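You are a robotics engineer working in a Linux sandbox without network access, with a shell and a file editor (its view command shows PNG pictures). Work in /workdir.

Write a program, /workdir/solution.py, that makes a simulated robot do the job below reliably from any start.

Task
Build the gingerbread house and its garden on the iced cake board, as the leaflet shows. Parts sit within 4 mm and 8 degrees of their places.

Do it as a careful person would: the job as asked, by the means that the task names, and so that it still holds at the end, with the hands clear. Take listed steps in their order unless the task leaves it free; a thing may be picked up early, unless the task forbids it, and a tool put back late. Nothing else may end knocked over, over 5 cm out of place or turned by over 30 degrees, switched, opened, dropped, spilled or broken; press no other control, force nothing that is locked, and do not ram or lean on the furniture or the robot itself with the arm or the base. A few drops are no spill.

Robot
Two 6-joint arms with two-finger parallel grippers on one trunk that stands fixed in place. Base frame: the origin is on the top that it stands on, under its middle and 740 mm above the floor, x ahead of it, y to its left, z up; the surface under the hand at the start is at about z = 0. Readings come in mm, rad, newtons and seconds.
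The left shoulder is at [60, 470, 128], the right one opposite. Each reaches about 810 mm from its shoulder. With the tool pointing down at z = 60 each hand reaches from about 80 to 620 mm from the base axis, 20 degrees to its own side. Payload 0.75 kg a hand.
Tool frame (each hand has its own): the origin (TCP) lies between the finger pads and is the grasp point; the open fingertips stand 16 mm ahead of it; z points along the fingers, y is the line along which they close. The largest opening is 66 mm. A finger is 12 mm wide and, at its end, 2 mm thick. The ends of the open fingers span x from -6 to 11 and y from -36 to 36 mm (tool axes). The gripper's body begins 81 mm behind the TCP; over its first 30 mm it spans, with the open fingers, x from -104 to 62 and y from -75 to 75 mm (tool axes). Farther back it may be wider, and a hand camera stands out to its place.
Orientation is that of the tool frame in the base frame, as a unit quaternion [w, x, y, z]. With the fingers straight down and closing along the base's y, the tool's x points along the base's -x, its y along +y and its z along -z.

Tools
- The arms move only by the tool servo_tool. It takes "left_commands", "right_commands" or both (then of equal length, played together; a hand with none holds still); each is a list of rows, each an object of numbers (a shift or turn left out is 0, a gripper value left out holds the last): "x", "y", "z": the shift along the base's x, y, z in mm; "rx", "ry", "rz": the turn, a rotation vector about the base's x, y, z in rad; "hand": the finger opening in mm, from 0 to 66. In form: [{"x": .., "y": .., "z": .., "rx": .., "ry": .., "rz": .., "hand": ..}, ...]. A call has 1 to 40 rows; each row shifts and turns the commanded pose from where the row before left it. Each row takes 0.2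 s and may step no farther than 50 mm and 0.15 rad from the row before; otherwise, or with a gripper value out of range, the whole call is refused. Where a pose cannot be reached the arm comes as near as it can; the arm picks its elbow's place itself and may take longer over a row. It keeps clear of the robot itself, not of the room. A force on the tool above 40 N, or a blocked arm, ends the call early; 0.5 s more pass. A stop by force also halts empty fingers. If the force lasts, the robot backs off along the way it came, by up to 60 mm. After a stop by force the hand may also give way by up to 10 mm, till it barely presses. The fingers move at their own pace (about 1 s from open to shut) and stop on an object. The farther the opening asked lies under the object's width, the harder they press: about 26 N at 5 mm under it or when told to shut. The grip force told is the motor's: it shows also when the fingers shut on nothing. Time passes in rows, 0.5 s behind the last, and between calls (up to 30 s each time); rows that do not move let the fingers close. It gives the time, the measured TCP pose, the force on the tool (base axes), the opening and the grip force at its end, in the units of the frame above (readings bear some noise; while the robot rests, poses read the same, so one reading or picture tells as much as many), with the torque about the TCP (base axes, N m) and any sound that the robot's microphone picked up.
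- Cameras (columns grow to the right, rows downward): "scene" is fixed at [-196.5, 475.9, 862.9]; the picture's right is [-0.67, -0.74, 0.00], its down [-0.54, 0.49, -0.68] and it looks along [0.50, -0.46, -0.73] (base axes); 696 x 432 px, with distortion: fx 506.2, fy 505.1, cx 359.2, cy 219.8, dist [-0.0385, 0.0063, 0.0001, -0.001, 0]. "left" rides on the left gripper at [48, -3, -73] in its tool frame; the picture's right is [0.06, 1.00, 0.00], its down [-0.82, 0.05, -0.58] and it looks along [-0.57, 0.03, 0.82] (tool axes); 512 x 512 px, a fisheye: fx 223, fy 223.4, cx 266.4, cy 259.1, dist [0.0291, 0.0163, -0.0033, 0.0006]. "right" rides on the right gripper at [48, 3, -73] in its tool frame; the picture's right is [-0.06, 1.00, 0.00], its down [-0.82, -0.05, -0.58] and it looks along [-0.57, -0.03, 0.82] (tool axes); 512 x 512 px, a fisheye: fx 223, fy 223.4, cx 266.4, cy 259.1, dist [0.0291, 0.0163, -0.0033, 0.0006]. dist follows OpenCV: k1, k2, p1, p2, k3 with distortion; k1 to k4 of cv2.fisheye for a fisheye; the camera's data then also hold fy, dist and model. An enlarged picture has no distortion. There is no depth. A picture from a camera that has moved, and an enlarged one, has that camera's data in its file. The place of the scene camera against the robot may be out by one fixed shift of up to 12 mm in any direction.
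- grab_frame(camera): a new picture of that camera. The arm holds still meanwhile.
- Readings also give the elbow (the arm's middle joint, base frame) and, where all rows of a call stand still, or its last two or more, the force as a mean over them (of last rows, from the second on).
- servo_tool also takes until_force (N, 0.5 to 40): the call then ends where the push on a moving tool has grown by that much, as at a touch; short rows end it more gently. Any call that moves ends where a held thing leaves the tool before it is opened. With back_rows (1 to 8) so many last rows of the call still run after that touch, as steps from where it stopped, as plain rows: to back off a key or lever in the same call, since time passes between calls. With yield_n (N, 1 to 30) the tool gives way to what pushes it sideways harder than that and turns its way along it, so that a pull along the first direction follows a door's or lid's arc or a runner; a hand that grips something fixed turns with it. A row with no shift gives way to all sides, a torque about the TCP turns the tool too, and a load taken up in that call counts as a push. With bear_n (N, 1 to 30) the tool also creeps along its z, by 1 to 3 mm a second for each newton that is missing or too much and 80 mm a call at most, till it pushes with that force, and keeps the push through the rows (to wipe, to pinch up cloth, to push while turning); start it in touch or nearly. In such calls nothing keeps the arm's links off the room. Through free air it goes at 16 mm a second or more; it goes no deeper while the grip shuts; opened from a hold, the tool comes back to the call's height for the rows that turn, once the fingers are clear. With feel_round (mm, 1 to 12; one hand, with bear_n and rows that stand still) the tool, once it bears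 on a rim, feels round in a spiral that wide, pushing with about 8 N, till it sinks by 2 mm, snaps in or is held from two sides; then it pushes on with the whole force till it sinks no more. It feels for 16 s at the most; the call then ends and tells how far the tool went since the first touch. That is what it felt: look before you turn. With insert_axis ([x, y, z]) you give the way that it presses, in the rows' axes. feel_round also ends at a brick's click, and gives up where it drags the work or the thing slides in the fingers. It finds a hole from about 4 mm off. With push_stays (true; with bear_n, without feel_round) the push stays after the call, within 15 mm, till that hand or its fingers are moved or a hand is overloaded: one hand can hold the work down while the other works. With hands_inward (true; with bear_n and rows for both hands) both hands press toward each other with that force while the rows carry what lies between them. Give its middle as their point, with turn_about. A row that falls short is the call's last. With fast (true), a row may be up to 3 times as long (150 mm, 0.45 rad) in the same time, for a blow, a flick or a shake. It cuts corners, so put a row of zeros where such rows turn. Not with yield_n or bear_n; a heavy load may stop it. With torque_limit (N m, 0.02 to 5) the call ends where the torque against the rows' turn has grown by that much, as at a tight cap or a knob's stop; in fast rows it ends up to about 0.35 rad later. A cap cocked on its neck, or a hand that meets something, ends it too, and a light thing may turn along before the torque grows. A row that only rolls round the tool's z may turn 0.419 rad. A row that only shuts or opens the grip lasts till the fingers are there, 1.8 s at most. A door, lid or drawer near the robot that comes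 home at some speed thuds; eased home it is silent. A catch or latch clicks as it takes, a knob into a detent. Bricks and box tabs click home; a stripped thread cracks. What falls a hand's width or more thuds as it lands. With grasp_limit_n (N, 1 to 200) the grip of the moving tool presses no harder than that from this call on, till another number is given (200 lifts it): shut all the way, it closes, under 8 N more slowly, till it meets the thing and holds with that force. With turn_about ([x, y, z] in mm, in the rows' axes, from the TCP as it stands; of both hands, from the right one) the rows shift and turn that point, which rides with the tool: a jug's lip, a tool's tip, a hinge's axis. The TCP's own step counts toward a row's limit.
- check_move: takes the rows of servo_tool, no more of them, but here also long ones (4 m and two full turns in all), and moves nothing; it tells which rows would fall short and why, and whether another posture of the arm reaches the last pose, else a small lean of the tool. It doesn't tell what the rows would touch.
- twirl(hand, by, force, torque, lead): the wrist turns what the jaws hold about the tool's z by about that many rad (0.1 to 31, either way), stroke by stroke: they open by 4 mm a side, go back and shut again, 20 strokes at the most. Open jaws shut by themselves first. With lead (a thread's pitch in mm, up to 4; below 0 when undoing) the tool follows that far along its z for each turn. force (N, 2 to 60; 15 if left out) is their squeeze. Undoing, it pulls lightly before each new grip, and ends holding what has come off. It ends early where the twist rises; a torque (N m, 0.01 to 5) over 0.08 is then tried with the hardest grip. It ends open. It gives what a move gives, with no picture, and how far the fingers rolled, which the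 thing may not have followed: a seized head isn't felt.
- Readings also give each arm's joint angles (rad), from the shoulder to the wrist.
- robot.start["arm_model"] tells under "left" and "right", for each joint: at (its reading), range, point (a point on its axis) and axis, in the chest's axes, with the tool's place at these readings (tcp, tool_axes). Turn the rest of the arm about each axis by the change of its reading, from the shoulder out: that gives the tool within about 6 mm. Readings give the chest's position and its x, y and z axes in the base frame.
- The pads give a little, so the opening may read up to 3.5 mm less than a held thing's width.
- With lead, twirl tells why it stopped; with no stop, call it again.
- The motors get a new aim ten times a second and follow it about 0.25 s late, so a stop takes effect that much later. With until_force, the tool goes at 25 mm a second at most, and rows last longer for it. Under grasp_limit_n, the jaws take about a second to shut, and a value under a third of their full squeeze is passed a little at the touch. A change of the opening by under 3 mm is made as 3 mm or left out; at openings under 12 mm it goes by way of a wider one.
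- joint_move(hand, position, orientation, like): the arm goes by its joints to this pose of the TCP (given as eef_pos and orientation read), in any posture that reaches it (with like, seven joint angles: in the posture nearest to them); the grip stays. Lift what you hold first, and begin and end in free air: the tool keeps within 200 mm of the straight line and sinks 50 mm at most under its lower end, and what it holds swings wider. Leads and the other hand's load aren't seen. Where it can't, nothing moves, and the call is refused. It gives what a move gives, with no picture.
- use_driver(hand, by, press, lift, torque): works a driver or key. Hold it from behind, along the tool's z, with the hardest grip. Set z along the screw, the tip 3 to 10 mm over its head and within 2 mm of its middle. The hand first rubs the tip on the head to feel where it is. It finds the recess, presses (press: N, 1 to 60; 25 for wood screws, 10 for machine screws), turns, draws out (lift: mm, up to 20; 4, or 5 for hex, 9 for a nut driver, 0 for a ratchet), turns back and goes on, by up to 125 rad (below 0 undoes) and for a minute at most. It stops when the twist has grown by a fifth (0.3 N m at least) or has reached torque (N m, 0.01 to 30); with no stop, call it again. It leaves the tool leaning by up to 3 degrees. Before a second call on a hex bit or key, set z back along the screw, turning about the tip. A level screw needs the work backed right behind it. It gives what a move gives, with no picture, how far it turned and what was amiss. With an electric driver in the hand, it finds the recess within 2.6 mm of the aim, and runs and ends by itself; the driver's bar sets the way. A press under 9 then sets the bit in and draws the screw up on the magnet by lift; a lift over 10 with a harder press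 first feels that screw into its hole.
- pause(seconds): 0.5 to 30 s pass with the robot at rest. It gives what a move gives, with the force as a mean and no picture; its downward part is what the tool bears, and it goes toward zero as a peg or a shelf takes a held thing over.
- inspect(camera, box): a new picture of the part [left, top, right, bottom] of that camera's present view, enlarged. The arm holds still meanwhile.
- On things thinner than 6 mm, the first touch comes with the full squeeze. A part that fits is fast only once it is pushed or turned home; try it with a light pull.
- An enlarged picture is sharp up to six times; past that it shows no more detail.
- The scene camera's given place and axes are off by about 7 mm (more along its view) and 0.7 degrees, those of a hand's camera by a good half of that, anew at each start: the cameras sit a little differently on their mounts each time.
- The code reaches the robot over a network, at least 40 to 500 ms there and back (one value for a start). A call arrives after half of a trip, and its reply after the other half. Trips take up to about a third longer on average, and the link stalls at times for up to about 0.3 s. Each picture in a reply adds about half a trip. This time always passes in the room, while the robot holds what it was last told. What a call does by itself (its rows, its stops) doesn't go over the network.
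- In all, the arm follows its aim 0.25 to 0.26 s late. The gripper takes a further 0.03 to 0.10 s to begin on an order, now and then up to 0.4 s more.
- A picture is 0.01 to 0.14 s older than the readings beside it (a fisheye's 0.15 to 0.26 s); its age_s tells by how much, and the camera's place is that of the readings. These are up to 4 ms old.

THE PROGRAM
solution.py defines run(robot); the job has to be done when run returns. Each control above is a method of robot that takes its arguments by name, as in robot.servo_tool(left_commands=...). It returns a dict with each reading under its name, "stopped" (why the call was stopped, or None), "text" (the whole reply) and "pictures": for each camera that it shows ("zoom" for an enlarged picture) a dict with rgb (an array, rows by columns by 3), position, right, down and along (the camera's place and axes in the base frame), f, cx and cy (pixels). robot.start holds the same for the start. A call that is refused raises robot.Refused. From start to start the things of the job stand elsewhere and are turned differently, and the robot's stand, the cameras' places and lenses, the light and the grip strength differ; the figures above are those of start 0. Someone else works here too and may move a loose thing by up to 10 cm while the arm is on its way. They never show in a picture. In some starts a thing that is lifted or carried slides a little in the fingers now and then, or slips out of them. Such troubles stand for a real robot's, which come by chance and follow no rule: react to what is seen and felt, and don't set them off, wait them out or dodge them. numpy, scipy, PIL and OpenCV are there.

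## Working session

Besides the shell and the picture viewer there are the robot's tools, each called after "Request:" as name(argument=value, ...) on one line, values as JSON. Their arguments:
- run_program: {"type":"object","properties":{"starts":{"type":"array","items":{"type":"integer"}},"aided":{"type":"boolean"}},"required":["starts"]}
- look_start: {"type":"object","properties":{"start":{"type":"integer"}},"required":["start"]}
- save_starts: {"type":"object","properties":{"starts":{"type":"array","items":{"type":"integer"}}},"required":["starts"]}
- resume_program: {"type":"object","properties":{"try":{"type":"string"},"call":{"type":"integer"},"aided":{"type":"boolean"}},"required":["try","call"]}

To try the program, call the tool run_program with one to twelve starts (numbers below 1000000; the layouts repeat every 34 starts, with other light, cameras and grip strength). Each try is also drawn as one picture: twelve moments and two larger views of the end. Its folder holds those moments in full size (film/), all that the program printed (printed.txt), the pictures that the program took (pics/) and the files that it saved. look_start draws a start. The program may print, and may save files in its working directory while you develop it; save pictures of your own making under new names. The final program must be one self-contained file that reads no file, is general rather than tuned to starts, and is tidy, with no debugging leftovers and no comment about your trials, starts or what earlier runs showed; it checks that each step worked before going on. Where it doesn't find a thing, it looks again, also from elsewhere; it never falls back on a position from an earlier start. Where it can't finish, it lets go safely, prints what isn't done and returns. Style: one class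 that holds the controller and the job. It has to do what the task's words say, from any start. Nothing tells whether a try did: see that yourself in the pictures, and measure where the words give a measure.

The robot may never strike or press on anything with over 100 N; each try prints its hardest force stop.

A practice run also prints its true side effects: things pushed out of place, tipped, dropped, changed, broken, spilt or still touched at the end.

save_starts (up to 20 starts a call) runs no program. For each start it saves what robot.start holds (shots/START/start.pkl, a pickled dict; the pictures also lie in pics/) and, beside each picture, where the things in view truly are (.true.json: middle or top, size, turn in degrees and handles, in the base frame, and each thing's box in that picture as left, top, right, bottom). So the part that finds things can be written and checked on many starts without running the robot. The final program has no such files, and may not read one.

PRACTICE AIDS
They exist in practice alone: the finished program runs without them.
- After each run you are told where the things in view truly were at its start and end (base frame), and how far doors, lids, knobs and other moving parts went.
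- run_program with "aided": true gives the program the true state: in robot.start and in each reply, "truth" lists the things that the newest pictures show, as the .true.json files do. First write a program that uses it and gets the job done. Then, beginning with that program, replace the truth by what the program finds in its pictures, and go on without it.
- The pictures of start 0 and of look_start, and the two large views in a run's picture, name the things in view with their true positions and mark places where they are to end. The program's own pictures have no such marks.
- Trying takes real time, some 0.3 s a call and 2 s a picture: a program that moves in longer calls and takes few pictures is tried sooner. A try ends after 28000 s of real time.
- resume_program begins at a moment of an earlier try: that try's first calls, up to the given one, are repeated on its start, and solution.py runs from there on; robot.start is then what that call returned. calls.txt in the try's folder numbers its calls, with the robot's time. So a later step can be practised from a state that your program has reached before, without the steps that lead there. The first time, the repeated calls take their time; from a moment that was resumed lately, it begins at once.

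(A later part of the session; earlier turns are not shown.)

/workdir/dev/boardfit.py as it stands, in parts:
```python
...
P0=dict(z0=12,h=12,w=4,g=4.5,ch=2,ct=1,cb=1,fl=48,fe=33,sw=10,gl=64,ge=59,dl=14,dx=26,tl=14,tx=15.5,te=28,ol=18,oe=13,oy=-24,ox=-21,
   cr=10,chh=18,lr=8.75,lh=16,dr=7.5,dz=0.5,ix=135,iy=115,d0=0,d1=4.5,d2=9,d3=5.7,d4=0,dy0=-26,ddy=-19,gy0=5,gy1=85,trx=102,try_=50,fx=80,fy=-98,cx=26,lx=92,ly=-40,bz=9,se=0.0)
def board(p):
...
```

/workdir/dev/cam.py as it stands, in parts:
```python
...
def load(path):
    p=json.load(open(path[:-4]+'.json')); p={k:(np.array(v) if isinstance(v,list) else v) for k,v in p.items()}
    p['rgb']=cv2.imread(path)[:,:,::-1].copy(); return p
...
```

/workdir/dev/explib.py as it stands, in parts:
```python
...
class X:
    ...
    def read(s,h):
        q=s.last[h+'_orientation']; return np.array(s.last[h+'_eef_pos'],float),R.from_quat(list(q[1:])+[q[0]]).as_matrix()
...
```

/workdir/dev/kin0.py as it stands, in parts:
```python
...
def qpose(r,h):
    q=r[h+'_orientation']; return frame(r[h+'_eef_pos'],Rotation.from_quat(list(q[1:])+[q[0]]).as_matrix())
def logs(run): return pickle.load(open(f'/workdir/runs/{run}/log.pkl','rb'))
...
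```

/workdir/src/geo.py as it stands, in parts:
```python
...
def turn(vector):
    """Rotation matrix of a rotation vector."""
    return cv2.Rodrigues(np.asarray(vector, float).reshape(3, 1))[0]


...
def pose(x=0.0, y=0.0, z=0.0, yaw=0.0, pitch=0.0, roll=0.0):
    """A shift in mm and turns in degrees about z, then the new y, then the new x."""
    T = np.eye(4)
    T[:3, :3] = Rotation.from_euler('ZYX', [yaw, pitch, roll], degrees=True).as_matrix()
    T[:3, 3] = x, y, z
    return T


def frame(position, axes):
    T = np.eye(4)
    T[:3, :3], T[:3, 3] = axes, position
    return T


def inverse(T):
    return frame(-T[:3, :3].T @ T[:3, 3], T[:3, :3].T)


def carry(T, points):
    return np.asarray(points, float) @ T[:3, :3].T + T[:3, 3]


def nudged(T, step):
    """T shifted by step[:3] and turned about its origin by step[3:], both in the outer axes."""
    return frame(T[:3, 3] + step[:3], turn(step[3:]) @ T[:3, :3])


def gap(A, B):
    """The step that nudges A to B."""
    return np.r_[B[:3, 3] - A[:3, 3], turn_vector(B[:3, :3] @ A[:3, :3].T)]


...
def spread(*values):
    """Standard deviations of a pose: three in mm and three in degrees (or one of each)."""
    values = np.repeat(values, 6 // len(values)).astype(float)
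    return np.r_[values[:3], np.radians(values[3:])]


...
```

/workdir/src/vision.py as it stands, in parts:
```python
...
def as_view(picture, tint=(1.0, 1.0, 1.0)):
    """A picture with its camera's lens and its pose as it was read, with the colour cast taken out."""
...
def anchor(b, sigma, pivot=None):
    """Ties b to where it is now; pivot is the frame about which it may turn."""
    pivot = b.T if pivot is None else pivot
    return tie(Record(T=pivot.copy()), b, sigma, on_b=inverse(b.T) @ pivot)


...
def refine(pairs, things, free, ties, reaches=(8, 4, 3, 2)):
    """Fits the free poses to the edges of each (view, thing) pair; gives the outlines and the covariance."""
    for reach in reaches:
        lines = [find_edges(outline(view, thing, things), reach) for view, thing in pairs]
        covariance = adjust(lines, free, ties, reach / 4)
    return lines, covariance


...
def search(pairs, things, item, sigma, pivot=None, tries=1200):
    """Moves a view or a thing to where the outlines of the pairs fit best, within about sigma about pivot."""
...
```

View /workdir/tmp/a.png

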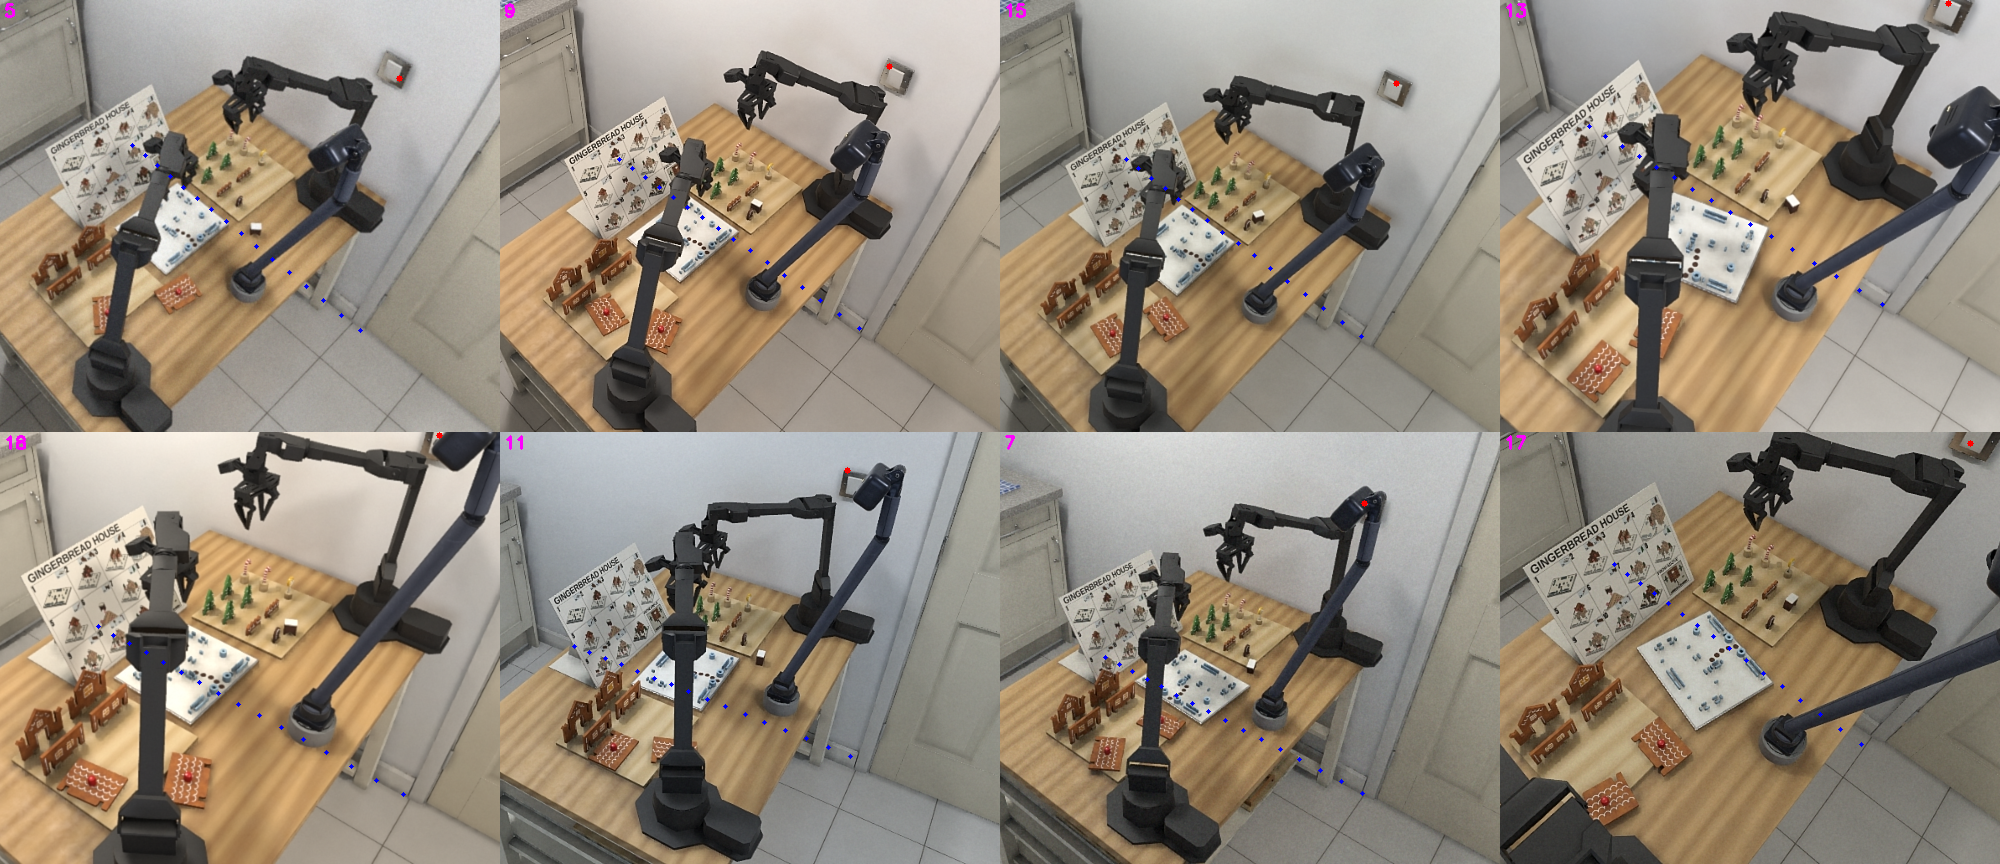

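```bash
cd /workdir
cat > src/arm.py <<'E'
from geo import *

# ---------------------------------------------------------------- the arms

SIDE = {'left': -1, 'right': 1}
UPPER_ARM, FOREARM, HAND = (59.55, 300.0), 300.0, 200.0
TOOL_AXES = np.array([[0.0, 0, 1], [0, 1, 0], [-1, 0, 0]])
DOWN = pose(pitch=180)


def links(hand, q):
    """The frames of the six joints and of the tool at the joint angles q."""
    s, (waist, shoulder, elbow, twist, wrist, roll) = SIDE[hand], q
    steps = [((60, -470 * s, 128), (0, 0, s * waist)), ((0, 0, 0), (0, shoulder, 0)),
             ((UPPER_ARM[0], 0, UPPER_ARM[1]), (0, elbow - np.pi / 2, 0)), ((FOREARM, 0, 0), (s * twist, 0, 0)),
             ((0, 0, 0), (0, wrist, 0)), ((0, 0, 0), (s * roll, 0, 0))]
    frames = [np.eye(4)]
    for shift, vector in steps:
        frames.append(frames[-1] @ frame(shift, turn(vector)))
    return frames[1:] + [frames[-1] @ frame((HAND, 0, 0), TOOL_AXES)]


def forward(hand, q):
    return links(hand, q)[-1]


def jacobian(hand, q):
    """How the tool shifts and turns with each joint."""
    frames, s = links(hand, q), SIDE[hand]
    axes = np.array([sign * T[:3, k] for T, k, sign in zip(frames, (2, 1, 1, 0, 1, 0), (s, 1, 1, s, 1, s))])
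    return np.c_[np.cross(axes, frames[-1][:3, 3] - np.array([T[:3, 3] for T in frames[:6]])), axes].T


def backward(hand, T):
    """The joint angles, elbow up, that give the tool's pose T; beyond its reach the arm is stretched out."""
    s, upper = SIDE[hand], np.hypot(*UPPER_ARM)
    x, y, z = T[:3, 3] - HAND * T[:3, 2] - [60, -470 * s, 128]
    span, lean = np.sqrt(x * x + y * y + z * z), np.arctan2(*UPPER_ARM)
    at_shoulder = np.arccos(np.clip((upper ** 2 + span ** 2 - FOREARM ** 2) / (2 * upper * span), -1, 1))
    bend = np.arccos(np.clip((span ** 2 - upper ** 2 - FOREARM ** 2) / (2 * upper * FOREARM), -1, 1))
    waist, shoulder, elbow = np.arctan2(y, x), np.arctan2(np.hypot(x, y), z) - at_shoulder - lean, bend + lean
    M = (turn((0, 0, waist)) @ turn((0, shoulder + elbow - np.pi / 2, 0))).T @ T[:3, :3] @ TOOL_AXES.T
    return np.array([s * waist, shoulder, elbow, s * np.arctan2(M[1, 0], -M[2, 0]),
                     np.arccos(np.clip(M[0, 0], -1, 1)), s * np.arctan2(M[0, 1], M[0, 2])])
E
cd dev; cat > kin1.py <<'E'
from kin0 import *
from arm import *
from boardfit import board,P0
P,_=pickle.load(open('../tmp/board.pkl','rb')); P.update(z0=14,bz=10.5)
def q6(r,h): return np.delete(r[h+'_joint angles'],2)
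def tint_of(pic):
    im=pic['rgb'][40:230,130:400].reshape(-1,3).astype(float); s=im.min(1); ok=(im.max(1)<252)&(s>120)&(im.max(1)/(s+1)<1.25)
    m=np.median(im[ok],0); return m/m[1]
if __name__=='__main__':
  out={}
  for run in ('006_start17','006_start2','006_start19'):
    L=logs(run); t=[x for x in L[0][2]['truth'] if 'board' in x['name']][0]
    B=Record(body=board(P),T=pose(*t['centre'][:2],0,t['yaw']))
    for h in ('left','right'):
        E=np.array([gap(forward(h,q6(r,h)),qpose(r,h)) for n,k,r in L if h+'_joint angles' in r]); Q=np.array([backward(h,qpose(r,h))-q6(r,h) for n,k,r in L if h+'_joint angles' in r])
        print(h,E.mean(0)*[1,1,1,57,57,57],E.std(0),np.abs(Q).max(0)*1000)
    last=None;rows=[];tint={}
    for i,(n,k,r) in enumerate(L):
        if n=='servo_tool': last=r
        if n=='grab_frame' and i>72 and k['camera']!='scene':
            h=k['camera']; pic=r['pictures'][h]
            if h not in tint: tint[h]=tint_of(pic); print(tint)
            v=as_view(pic,tint[h]); v.T=v.read.copy(); tcp=qpose(last,h)
            qy=search([(v,B)],[B],v,spread(5,2.5),tcp)
            ls,C=refine([(v,B)],[B],[v],[anchor(v,spread(8,5))],(4,3,2,2))
            rows.append((h,q6(last,h),tcp,v.read,v.T,qy,C,i,last))
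    out[run]=rows
  pickle.dump(out,open('../tmp/kin.pkl','wb'))
  for h,q,tcp,rd,T,qy,C,i,last in out['006_start17']:
    true=T@inverse(rd)@tcp; e=gap(tcp,true)
    print(h[0],i,q,'e',e[:3],np.degrees(e[3:]),'dq',np.degrees(backward(h,true)-backward(h,tcp)),round(qy,2))
E
python3 kin1.py
```

```text
left [-0.06 -0.02  0.3   0.   -0.03  0.05] [0.22 0.24 0.29 0.   0.   0.  ] [ 2.82 27.72 59.05  3.45 30.82  3.03]
right [ 0.13 -0.02  0.33  0.01 -0.03 -0.04] [0.25 0.21 0.29 0.   0.   0.  ] [2.1  5.26 9.85 2.84 7.41 3.22]
{'left': array([1.07, 1.  , 0.92])}
{'left': array([1.07, 1.  , 0.92]), 'right': array([1.03, 1.  , 0.94])}
left [-0.03 -0.07  0.3  -0.01 -0.02  0.04] [0.23 0.28 0.3  0.   0.   0.  ] [ 2.23 31.85 66.05  3.85 34.24  4.86]
right [ 0.19 -0.14  0.28 -0.02 -0.03 -0.03] [0.22 0.23 0.31 0.   0.   0.  ] [ 2.26 33.05 68.05 12.76 29.95 22.88]
{'left': array([1.09, 1.  , 0.95])}
{'left': array([1.09, 1.  , 0.95]), 'right': array([1.  , 1.  , 0.95])}
left [-0.01  0.07  0.36  0.   -0.04  0.05] [0.22 0.22 0.32 0.   0.   0.  ] [ 2.43 19.09 42.27  2.28 20.44  3.08]
right [ 0.06  0.02  0.21 -0.01 -0.01 -0.04] [0.27 0.22 0.31 0.   0.   0.  ] [ 2.04  5.16 11.61  2.15  7.26  4.4 ]
{'left': array([1.06, 1.  , 0.87])}
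{'left': array([1.06, 1.  , 0.87]), 'right': array([1.06, 1.  , 0.92])}
l 75 [0.67 0.73 0.31 0.02 2.18 2.4 ] e [-5.58 -0.5  -1.78] [ 1.55 -3.81  1.35] dq [ 1.87 -7.97 15.19 -3.9  -9.16  1.56] 0.87
l 78 [0.67 0.74 0.3  0.02 2.18 2.4 ] e [-5.96 -0.87 -1.74] [ 1.6  -3.85  1.35] dq [ 1.95 -8.38 15.99 -3.98 -9.56  1.6 ] 0.88
l 81 [0.67 0.73 0.33 0.03 2.16 2.4 ] e [-5.69 -0.46 -2.07] [ 1.51 -3.84  1.32] dq [ 1.85 -8.29 15.85 -3.87 -9.55  1.54] 0.84
l 84 [0.67 0.77 0.24 0.03 2.21 2.4 ] e [-4.76 -1.94 -2.04] [ 1.63 -3.61  1.41] dq [  1.89  -9.44  18.42  -3.93 -10.73   1.46] 0.87
l 87 [0.67 0.77 0.25 0.03 2.2  2.41] e [-5.02 -2.52 -1.67] [ 1.81 -3.69  1.33] dq [  2.03  -9.26  18.06  -4.14 -10.48   1.44] 0.84
l 91 [ 0.81  0.71  0.56 -0.02  1.98  1.71] e [-4.64 -4.19  1.68] [ 2.69 -5.25  0.5 ] dq [ 2.82 -2.3   4.02 -5.69 -3.13  1.91] 0.78
l 93 [ 0.76  0.8   0.26 -0.01  2.16  1.85] e [-4.67 -4.23  2.2 ] [ 2.16 -4.67  0.91] dq [ 2.55 -6.3  11.81 -5.12 -7.21  1.48] 0.83
l 95 [0.71 0.56 1.   0.02 1.69 2.42] e [-3.27 -0.61 -4.21] [ 1.86 -3.82 -0.33] dq [ 1.86 -1.92  3.97 -3.79 -3.64  1.58] 0.82
l 97 [0.79 0.37 1.26 0.06 1.59 3.06] e [-4.64 -3.8  -4.  ] [ 2.04 -3.79 -0.45] dq [ 2.56 -0.85  1.96 -4.02 -2.27  2.31] 0.81
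l 99 [0.8  0.75 0.48 0.03 1.98 2.39] e [-5.5  -2.21 -2.15] [ 1.74 -4.33  0.74] dq [ 2.23 -4.39  8.47 -4.44 -5.75  1.69] 0.87
l 101 [ 0.83  0.45  0.97 -0.04  1.82  1.41] e [ 5.43 -1.93  7.77] [ 2.78 -2.93 -0.1 ] dq [ 1.33  1.81 -4.26 -4.09  2.62  0.36] 0.79
l 103 [ 0.75  0.43  0.92 -0.06  1.88  0.82] e [ 0.44 -0.52  3.74] [ 1.89 -4.6   0.59] dq [ 1.93 -1.49  1.86 -4.51 -2.22  1.73] 0.7
l 105 [ 0.76  0.49  0.94 -0.07  1.7   0.17] e [ 7.58 -5.64  1.29] [ 1.77 -3.53 -0.16] dq [ 1.36  1.34 -2.22 -3.78 -0.35  0.7 ] 0.84
l 107 [ 0.77  0.53  0.92 -0.03  1.65 -0.71] e [ 5.74 -8.93  0.76] [ 1.64 -3.43  0.14] dq [ 1.68  1.71 -2.83 -3.69 -0.07  1.35] 0.56
l 109 [ 0.66  0.5   1.    0.01  1.62 -1.39] e [ 3.32 -9.79 -1.67] [ 2.01 -2.98 -0.02] dq [ 2.02  1.28 -1.74 -3.5  -0.57  1.74] 0.74
l 111 [ 0.81  0.42  1.12 -0.04  1.59 -0.52] e [ 5.97 -8.57  0.36] [ 1.57 -3.63 -0.26] dq [ 1.72  1.37 -2.07 -3.76 -0.51  1.37] 0.6
l 113 [ 0.81  0.83  0.29 -0.07  2.01 -0.04] e [ 6.32 -8.73  0.91] [ 1.47 -3.42  0.84] dq [ 1.46  3.35 -6.1  -4.02  1.53  0.33] 0.71
l 115 [ 0.81  0.85  0.25 -0.07  2.04 -0.02] e [ 6.61 -8.9   0.55] [ 1.44 -3.37  0.9 ] dq [ 1.43  1.95 -3.21 -3.91  0.05  0.5 ] 0.73
l 117 [ 0.89  0.27  1.32 -0.09  1.49  0.83] e [ 3.74 -2.96  1.32] [ 1.25 -4.4  -0.46] dq [ 1.75 -0.32  0.67 -4.38 -1.88  1.66] 0.73
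l 119 [ 0.98  0.19  1.45 -0.53  1.55  1.62] e [ 0.76 -3.69  3.47] [-3.8  -0.95 -0.71] dq [-0.37 -1.82  1.37  1.25 -3.38  0.61] 0.04
l 121 [ 0.85  0.72  0.55 -0.41  2.19  1.65] e [ 0. -0.  0.] [-0.  0.  0.] dq [-0.  0.  0.  0. -0. -0.] 0.0
l 123 [ 0.92  0.62  0.76 -0.5   2.08  1.17] e [-5.36 -0.82  3.5 ] [-3.03  2.12 -1.73] dq [-0.43 -2.18  1.94  3.38 -1.44 -1.03] 0.09
l 125 [ 0.8   0.26  1.21 -0.05  1.33  0.76] e [-1.93 -3.15  4.03] [ 1.37 -5.09  0.27] dq [ 2.54 -1.51  2.28 -5.64 -2.97  2.77] 0.75
l 127 [ 0.78 -0.02  1.84 -0.48  0.86  0.14] e [ 6.52 11.01  4.3 ] [-1.72 -2.71 -1.99] dq [-2.41 -2.46  3.23 -0.02 -5.37 -2.5 ] 0.43
l 129 [ 0.6   0.2   1.18  0.35  1.88 -0.65] e [ 4.53 -7.7  -4.19] [ 2.38 -2.92  0.98] dq [ 2.1   0.84 -1.2  -3.53 -1.37  2.11] 0.83
l 131 [ 0.61  0.2   1.3   0.42  1.84 -1.68] e [-1.29 -7.49 -5.89] [ 2.28 -2.83  0.45] dq [ 2.42 -0.07  0.23 -3.17 -2.05  2.06] 0.76
l 133 [ 0.76  0.36  1.21 -0.13  1.87 -2.33] e [-2.35 -5.63 -4.3 ] [ 1.8  -3.65 -0.5 ] dq [ 2.34 -0.51  1.74 -3.17 -2.24  2.36] 0.39
r 138 [1.   0.4  1.32 0.06 1.52 1.03] e [ 5.54 -1.87 -9.33] [-2.4  -1.65  1.43] dq [ 0.5   1.45 -0.48 -2.76  0.21 -0.5 ] 0.77
r 141 [1.01 0.4  1.32 0.06 1.52 1.03] e [ 5.54 -1.95 -9.2 ] [-2.35 -1.71  1.4 ] dq [ 0.5   1.37 -0.39 -2.78  0.12 -0.46] 0.67
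r 144 [1.01 0.4  1.32 0.06 1.52 1.03] e [ 5.31 -2.24 -9.47] [-2.34 -1.81  1.39] dq [ 0.54  1.26 -0.17 -2.85 -0.05 -0.41] 0.68
r 147 [1.01 0.4  1.32 0.06 1.52 1.03] e [ 5.18 -2.22 -9.13] [-2.3  -1.78  1.41] dq [ 0.53  1.23 -0.19 -2.8  -0.02 -0.45] 0.69
r 150 [1.01 0.4  1.32 0.06 1.52 1.03] e [ 5.06 -2.09 -8.97] [-2.36 -1.87  1.4 ] dq [ 0.6   1.24 -0.22 -2.9   0.02 -0.35] 0.69
r 154 [ 1.17  0.4   1.3  -0.01  1.55  0.22] e [ 3.85 -1.57 -9.38] [-1.75 -2.23  1.36] dq [ 0.71  0.82  0.64 -2.79 -0.7  -0.22] 0.78
r 156 [ 1.11  0.48  1.23 -0.08  1.51 -0.58] e [ 2.9  -2.52 -8.67] [-1.65 -1.82  1.33] dq [ 0.57  0.52  1.01 -2.42 -0.87 -0.31] 0.78
r 158 [ 1.2   0.47  1.28 -0.1   1.44 -1.16] e [ 2.99 -4.59 -9.25] [-1.21 -1.84  1.37] dq [ 0.39 -0.03  2.04 -2.25 -1.6  -0.36] 0.82
r 160 [ 1.05  0.23  1.54 -0.08  1.34 -1.9 ] e [ 2.57 -5.42 -8.74] [-1.83 -1.47  1.38] dq [ 0.35  0.22  1.52 -2.25 -0.93 -0.45] 0.82
r 162 [ 1.09  0.23  1.5  -0.1   1.45 -1.07] e [ 3.23 -3.57 -7.93] [-1.88 -1.41  1.38] dq [ 0.41  0.54  0.96 -2.19 -0.56 -0.53] 0.83
r 164 [ 1.12  0.33  1.35 -0.08  1.53 -0.58] e [ 2.54 -2.56 -9.26] [-1.56 -2.04  1.24] dq [ 0.71  0.3   1.54 -2.56 -1.32 -0.07] 0.8
r 166 [ 1.15  0.37  1.18 -0.02  1.7   0.18] e [ 4.47 -1.8  -8.89] [-1.53 -1.97  1.12] dq [ 0.49  0.45  1.11 -2.49 -0.99 -0.6 ] 0.83
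r 168 [0.99 0.5  1.01 0.06 1.73 1.  ] e [ 5.79 -0.01 -9.31] [-2.66 -1.55  1.04] dq [ 0.58  1.96 -1.43 -2.82  0.89 -0.59] 0.87
r 170 [1.09 0.5  1.07 0.1  1.61 1.81] e [  6.2   -1.63 -10.16] [-2.59 -1.8   1.06] dq [ 0.42  1.69 -0.96 -2.82  0.79 -0.57] 0.83
r 172 [0.92 0.28 1.62 0.1  1.25 2.21] e [ 5.25 -4.32 -9.75] [-2.87 -1.05  1.76] dq [ 0.31  1.65 -0.61 -2.76  0.66 -0.48] 0.85
r 174 [1.12 0.34 1.39 0.1  1.47 1.54] e [  6.3   -3.02 -10.15] [-2.16 -1.95  1.43] dq [ 0.34  1.17  0.09 -2.78 -0.12 -0.63] 0.84
r 176 [0.93 0.42 1.31 0.04 1.52 0.78] e [ 4.58 -1.38 -8.79] [-2.56 -1.52  1.43] dq [ 0.68  1.48 -0.62 -2.82  0.28 -0.29] 0.76
r 178 [ 0.84  0.25  1.66  0.4   1.38 -0.04] e [-0.15 -1.07 -9.46] [-2.22 -1.46  1.61] dq [ 1.15  1.01 -0.16 -2.64 -0.29  0.34] 0.7
r 180 [ 0.79  0.28  1.4   0.31  1.5  -0.68] e [-1.01 -0.16 -8.87] [-2.14 -1.54  1.1 ] dq [ 1.23  0.5   0.49 -2.58 -0.65  0.27] 0.75
r 182 [ 1.23  0.56  1.11 -0.43  1.59 -1.12] e [ 4.64 -4.33 -6.29] [-1.35 -1.74  1.21] dq [ 0.14 -0.24  2.28 -2.2  -1.57 -0.16] 0.83
r 184 [ 1.06  0.35  1.54  0.01  1.22 -2.02] e [ 2.72 -5.66 -9.49] [-1.72 -1.2   1.62] dq [ 0.17  0.5   1.13 -1.98 -0.73 -0.8 ] 0.88
r 186 [ 1.14  0.29  1.62 -0.48  1.09 -1.07] e [ 4.98 -2.4  -7.41] [-1.87 -1.75  1.65] dq [ 0.1   0.75  0.97 -2.65 -0.96 -0.22] 0.72
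r 188 [ 1.09  0.18  1.8  -0.25  1.05 -0.23] e [ 3.97 -1.29 -8.34] [-2.01 -1.94  1.79] dq [ 0.6   1.16  0.48 -3.03 -0.72  0.26] 0.66
r 190 [ 1.21  0.16  1.82 -0.21  1.03  0.46] e [ 5.56 -0.52 -8.03] [-2.2  -2.09  1.81] dq [ 0.46  1.53 -0.2  -2.97 -0.03 -0.13] 0.8
r 192 [0.86 0.19 1.73 0.24 1.1  0.64] e [ 3.06 -0.33 -9.84] [-2.65 -1.58  1.68] dq [ 0.96  1.59 -0.72 -3.17  0.06  0.41] 0.81
r 194 [1.02 0.84 0.52 0.18 2.18 1.73] e [ 3.4  -2.47 -9.7 ] [-2.43 -1.59  0.78] dq [ 0.53  1.09 -0.06 -3.04  0.34 -0.89] 0.76
r 196 [1.   0.38 1.37 0.11 1.2  2.2 ] e [  5.69  -2.28 -10.9 ] [-2.74 -1.42  1.45] dq [ 0.28  1.72 -0.93 -2.62  0.8  -0.64] 0.87
```

```bash
cd /workdir
cd dev; cat > kin2.py <<'E'
from kin1 import *
from scipy.optimize import least_squares
out=pickle.load(open('../tmp/kin.pkl','rb'))
def grav(h,q):
    F=links(h,q); s=SIDE[h]
    ax=[sg*T[:3,k] for T,k,sg in zip(F,(2,1,1,0,1,0),(s,1,1,s,1,s))]
    ms=[(1,0.8,carry(F[1],[20,0,210])),(2,0.4,carry(F[2],[100,0,0])),(3,0.45,carry(F[3],[250,0,0])),(4,0.12,carry(F[4],[45,0,10])),(5,0.65,carry(F[6],[-15,0,-100]))]
    return np.array([sum(m*9.81e-3*ax[j]@np.cross(c-F[j][:3,3],[0,0,-1]) for i,m,c in ms if i>=j) for j in range(6)])
for run,rows in out.items():
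  L=logs(run)
  rows=[r for r in rows if r[5]>0.65]
  G=[grav(r[0],r[1]) for r in rows]
  D=[]
  for r in rows:
      prev=[x for n,k,x in L[:r[7]] if n=='servo_tool'][-2]; D.append(np.sign(r[1]-q6(prev,r[0]))*(np.abs(r[1]-q6(prev,r[0]))>0.01))
  for mode in ('off','grav','sign','all'):
    def res(p,show=False):
        E=[];Bd=nudged(np.eye(4),p[:6]*[1,1,1,.01,.01,.01])
        for (h,q,tcp,rd,T,qy,C,i,last),g,d in zip(rows,G,D):
            a=p[6:36] if h=='left' else p[36:]
            dq=np.radians(a[:6]+(mode!='off')*a[12:18]*g+(mode in('sign','all'))*a[18:24]*np.tanh(g/0.05)+(mode=='all')*a[24:30]*d)
            true=forward(h,q+dq)@inverse(forward(h,q))@tcp
            M=nudged(inverse(tcp)@rd,a[6:12]*[1,1,1,.01745,.01745,.01745])
            e=gap(true,Bd@T@inverse(M)); E.append(np.r_[e[:3],np.degrees(e[3:])])
        E=np.array(E)
        if show: return E
        pr=np.r_[[2]*6,([3]*6+[3]*3+[.5]*3+[1]*6+[1]*6+[.5]*6)*2]
        return np.r_[(E/[.5,.5,.5,.15,.15,.15]).ravel(),p/pr]
    p=least_squares(res,np.zeros(66),loss='soft_l1',max_nfev=8).x; E=res(p,True); hs=np.array([r[0] for r in rows])
    print(run,mode,'L',E[hs=='left'].std(0),'R',E[hs=='right'].std(0))
    if mode in('all',): print(p[:6]);print(p[6:36].reshape(5,6).tolist().__repr__().replace(' ','') if 0 else np.c_[p[6:36].reshape(5,6),p[36:].reshape(5,6)])
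E
time python3 kin2.py
```

```text
006_start17 off L [3.52 2.62 2.59 0.49 0.83 0.18] R [1.25 1.5  0.6  0.21 0.13 0.07]
006_start17 grav L [4.76 3.01 3.27 0.42 0.69 0.62] R [1.72 1.45 1.31 0.49 0.21 0.23]
006_start17 sign L [4.74 2.99 3.28 0.42 0.68 0.62] R [1.69 1.45 1.3  0.49 0.21 0.23]
006_start17 all L [4.74 2.99 3.27 0.42 0.68 0.62] R [1.68 1.43 1.28 0.49 0.2  0.22]
[-0.01  0.01  0.   -0.02  0.03 -0.  ]
[[ 0.04  0.   -0.01 -0.03 -0.01  0.01 -0.06  0.02  0.01 -0.1   0.01 -0.03]
 [-0.    0.    0.   -0.01 -0.02 -0.02 -0.   -0.    0.    0.03 -0.01 -0.03]
 [-0.    0.03 -0.05 -0.   -0.   -0.    0.    0.12  0.07 -0.   -0.    0.  ]
 [ 0.    0.   -0.01 -0.01 -0.01 -0.    0.    0.02  0.01 -0.03 -0.    0.  ]
 [ 0.    0.   -0.    0.    0.   -0.01 -0.02 -0.01  0.   -0.    0.   -0.  ]]
006_start2 off L [1.46 2.03 2.54 0.48 0.69 0.12] R [1.6  0.69 1.14 0.15 0.5  0.15]
006_start2 grav L [2.74 3.42 2.93 0.58 0.94 0.38] R [2.95 2.81 1.39 0.27 0.46 0.35]
006_start2 sign L [2.7  3.22 2.95 0.61 0.94 0.38] R [2.86 2.79 1.39 0.21 0.54 0.35]
006_start2 all L [2.62 3.31 2.97 0.61 0.93 0.38] R [2.85 2.88 1.45 0.2  0.54 0.34]
[ 0.02  0.09  0.   -0.13 -0.12 -0.07]
[[ 0.28 -0.01 -0.    0.13 -0.09  0.27 -0.35 -0.08  0.05  0.17  0.26 -0.17]
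 [ 0.07  0.04  0.02  0.08  0.03 -0.3  -0.07 -0.05 -0.03  0.32  0.1  -0.13]
 [ 0.   -0.09  0.01  0.01  0.02 -0.01  0.   -0.07  0.13 -0.01 -0.02  0.  ]
 [ 0.   -0.01 -0.    0.03  0.11 -0.09  0.   -0.08  0.05 -0.12 -0.17  0.06]
 [ 0.04 -0.06  0.01 -0.03  0.   -0.02  0.01  0.08 -0.    0.02 -0.01  0.06]]
006_start19 off L [3.13 4.74 3.69 1.07 0.85 0.2 ] R [1.73 1.42 0.36 0.26 0.22 0.07]
006_start19 grav L [3.49 4.55 4.53 1.14 0.75 0.72] R [2.64 2.29 0.83 0.26 0.22 0.05]
006_start19 sign L [3.5  4.56 4.53 1.14 0.75 0.71] R [2.59 2.24 0.85 0.27 0.24 0.06]
006_start19 all L [3.4  4.27 4.51 1.15 0.76 0.75] R [2.53 2.23 0.75 0.28 0.26 0.06]
[ 0.02  0.06  0.02 -0.02  0.29  0.25]
[[ 0.65  0.04 -0.03  0.01 -0.22 -0.23  0.09 -0.   -0.03 -0.37 -0.04 -0.08]
 [-0.01  0.01  0.02  0.04 -0.02  0.22 -0.1  -0.05 -0.01  0.22 -0.22 -0.04]
 [ 0.    0.04 -0.07 -0.   -0.    0.   -0.    0.08 -0.13 -0.   -0.    0.  ]
 [ 0.    0.04 -0.03 -0.01 -0.01  0.03 -0.   -0.   -0.03 -0.11 -0.05  0.  ]
 [-0.12  0.02  0.06  0.03  0.02  0.06 -0.01 -0.01  0.02 -0.05 -0.04 -0.01]]
real	0m42.594s
user	0m48.564s
sys	0m0.444s
```

```bash
cd /workdir; ls; ls src dev tmp runs; wc -l src/* dev/*.py
```

```text
dev
pics
runs
shots
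solution.py
src
start0
tmp
dev:
boardfit.py
boardfit2.py
cam.py
dv.py
explib.py
kin0.py
kin1.py
kin2.py
logwrap.py
rect.py

runs:
002_start1
003_start0
004_start0
005_start0
006_start17
006_start19
006_start2

src:
arm.py
geo.py
vision.py

tmp:
a.png
b.png
board.pkl
kin.pkl
m0.png
m1.png
montage.py
   44 src/arm.py
  185 src/geo.py
  247 src/vision.py
   26 dev/boardfit.py
   25 dev/boardfit2.py
   40 dev/cam.py
   56 dev/dv.py
   38 dev/explib.py
   28 dev/kin0.py
   31 dev/kin1.py
   31 dev/kin2.py
   11 dev/logwrap.py
   25 dev/rect.py
  787 total
```

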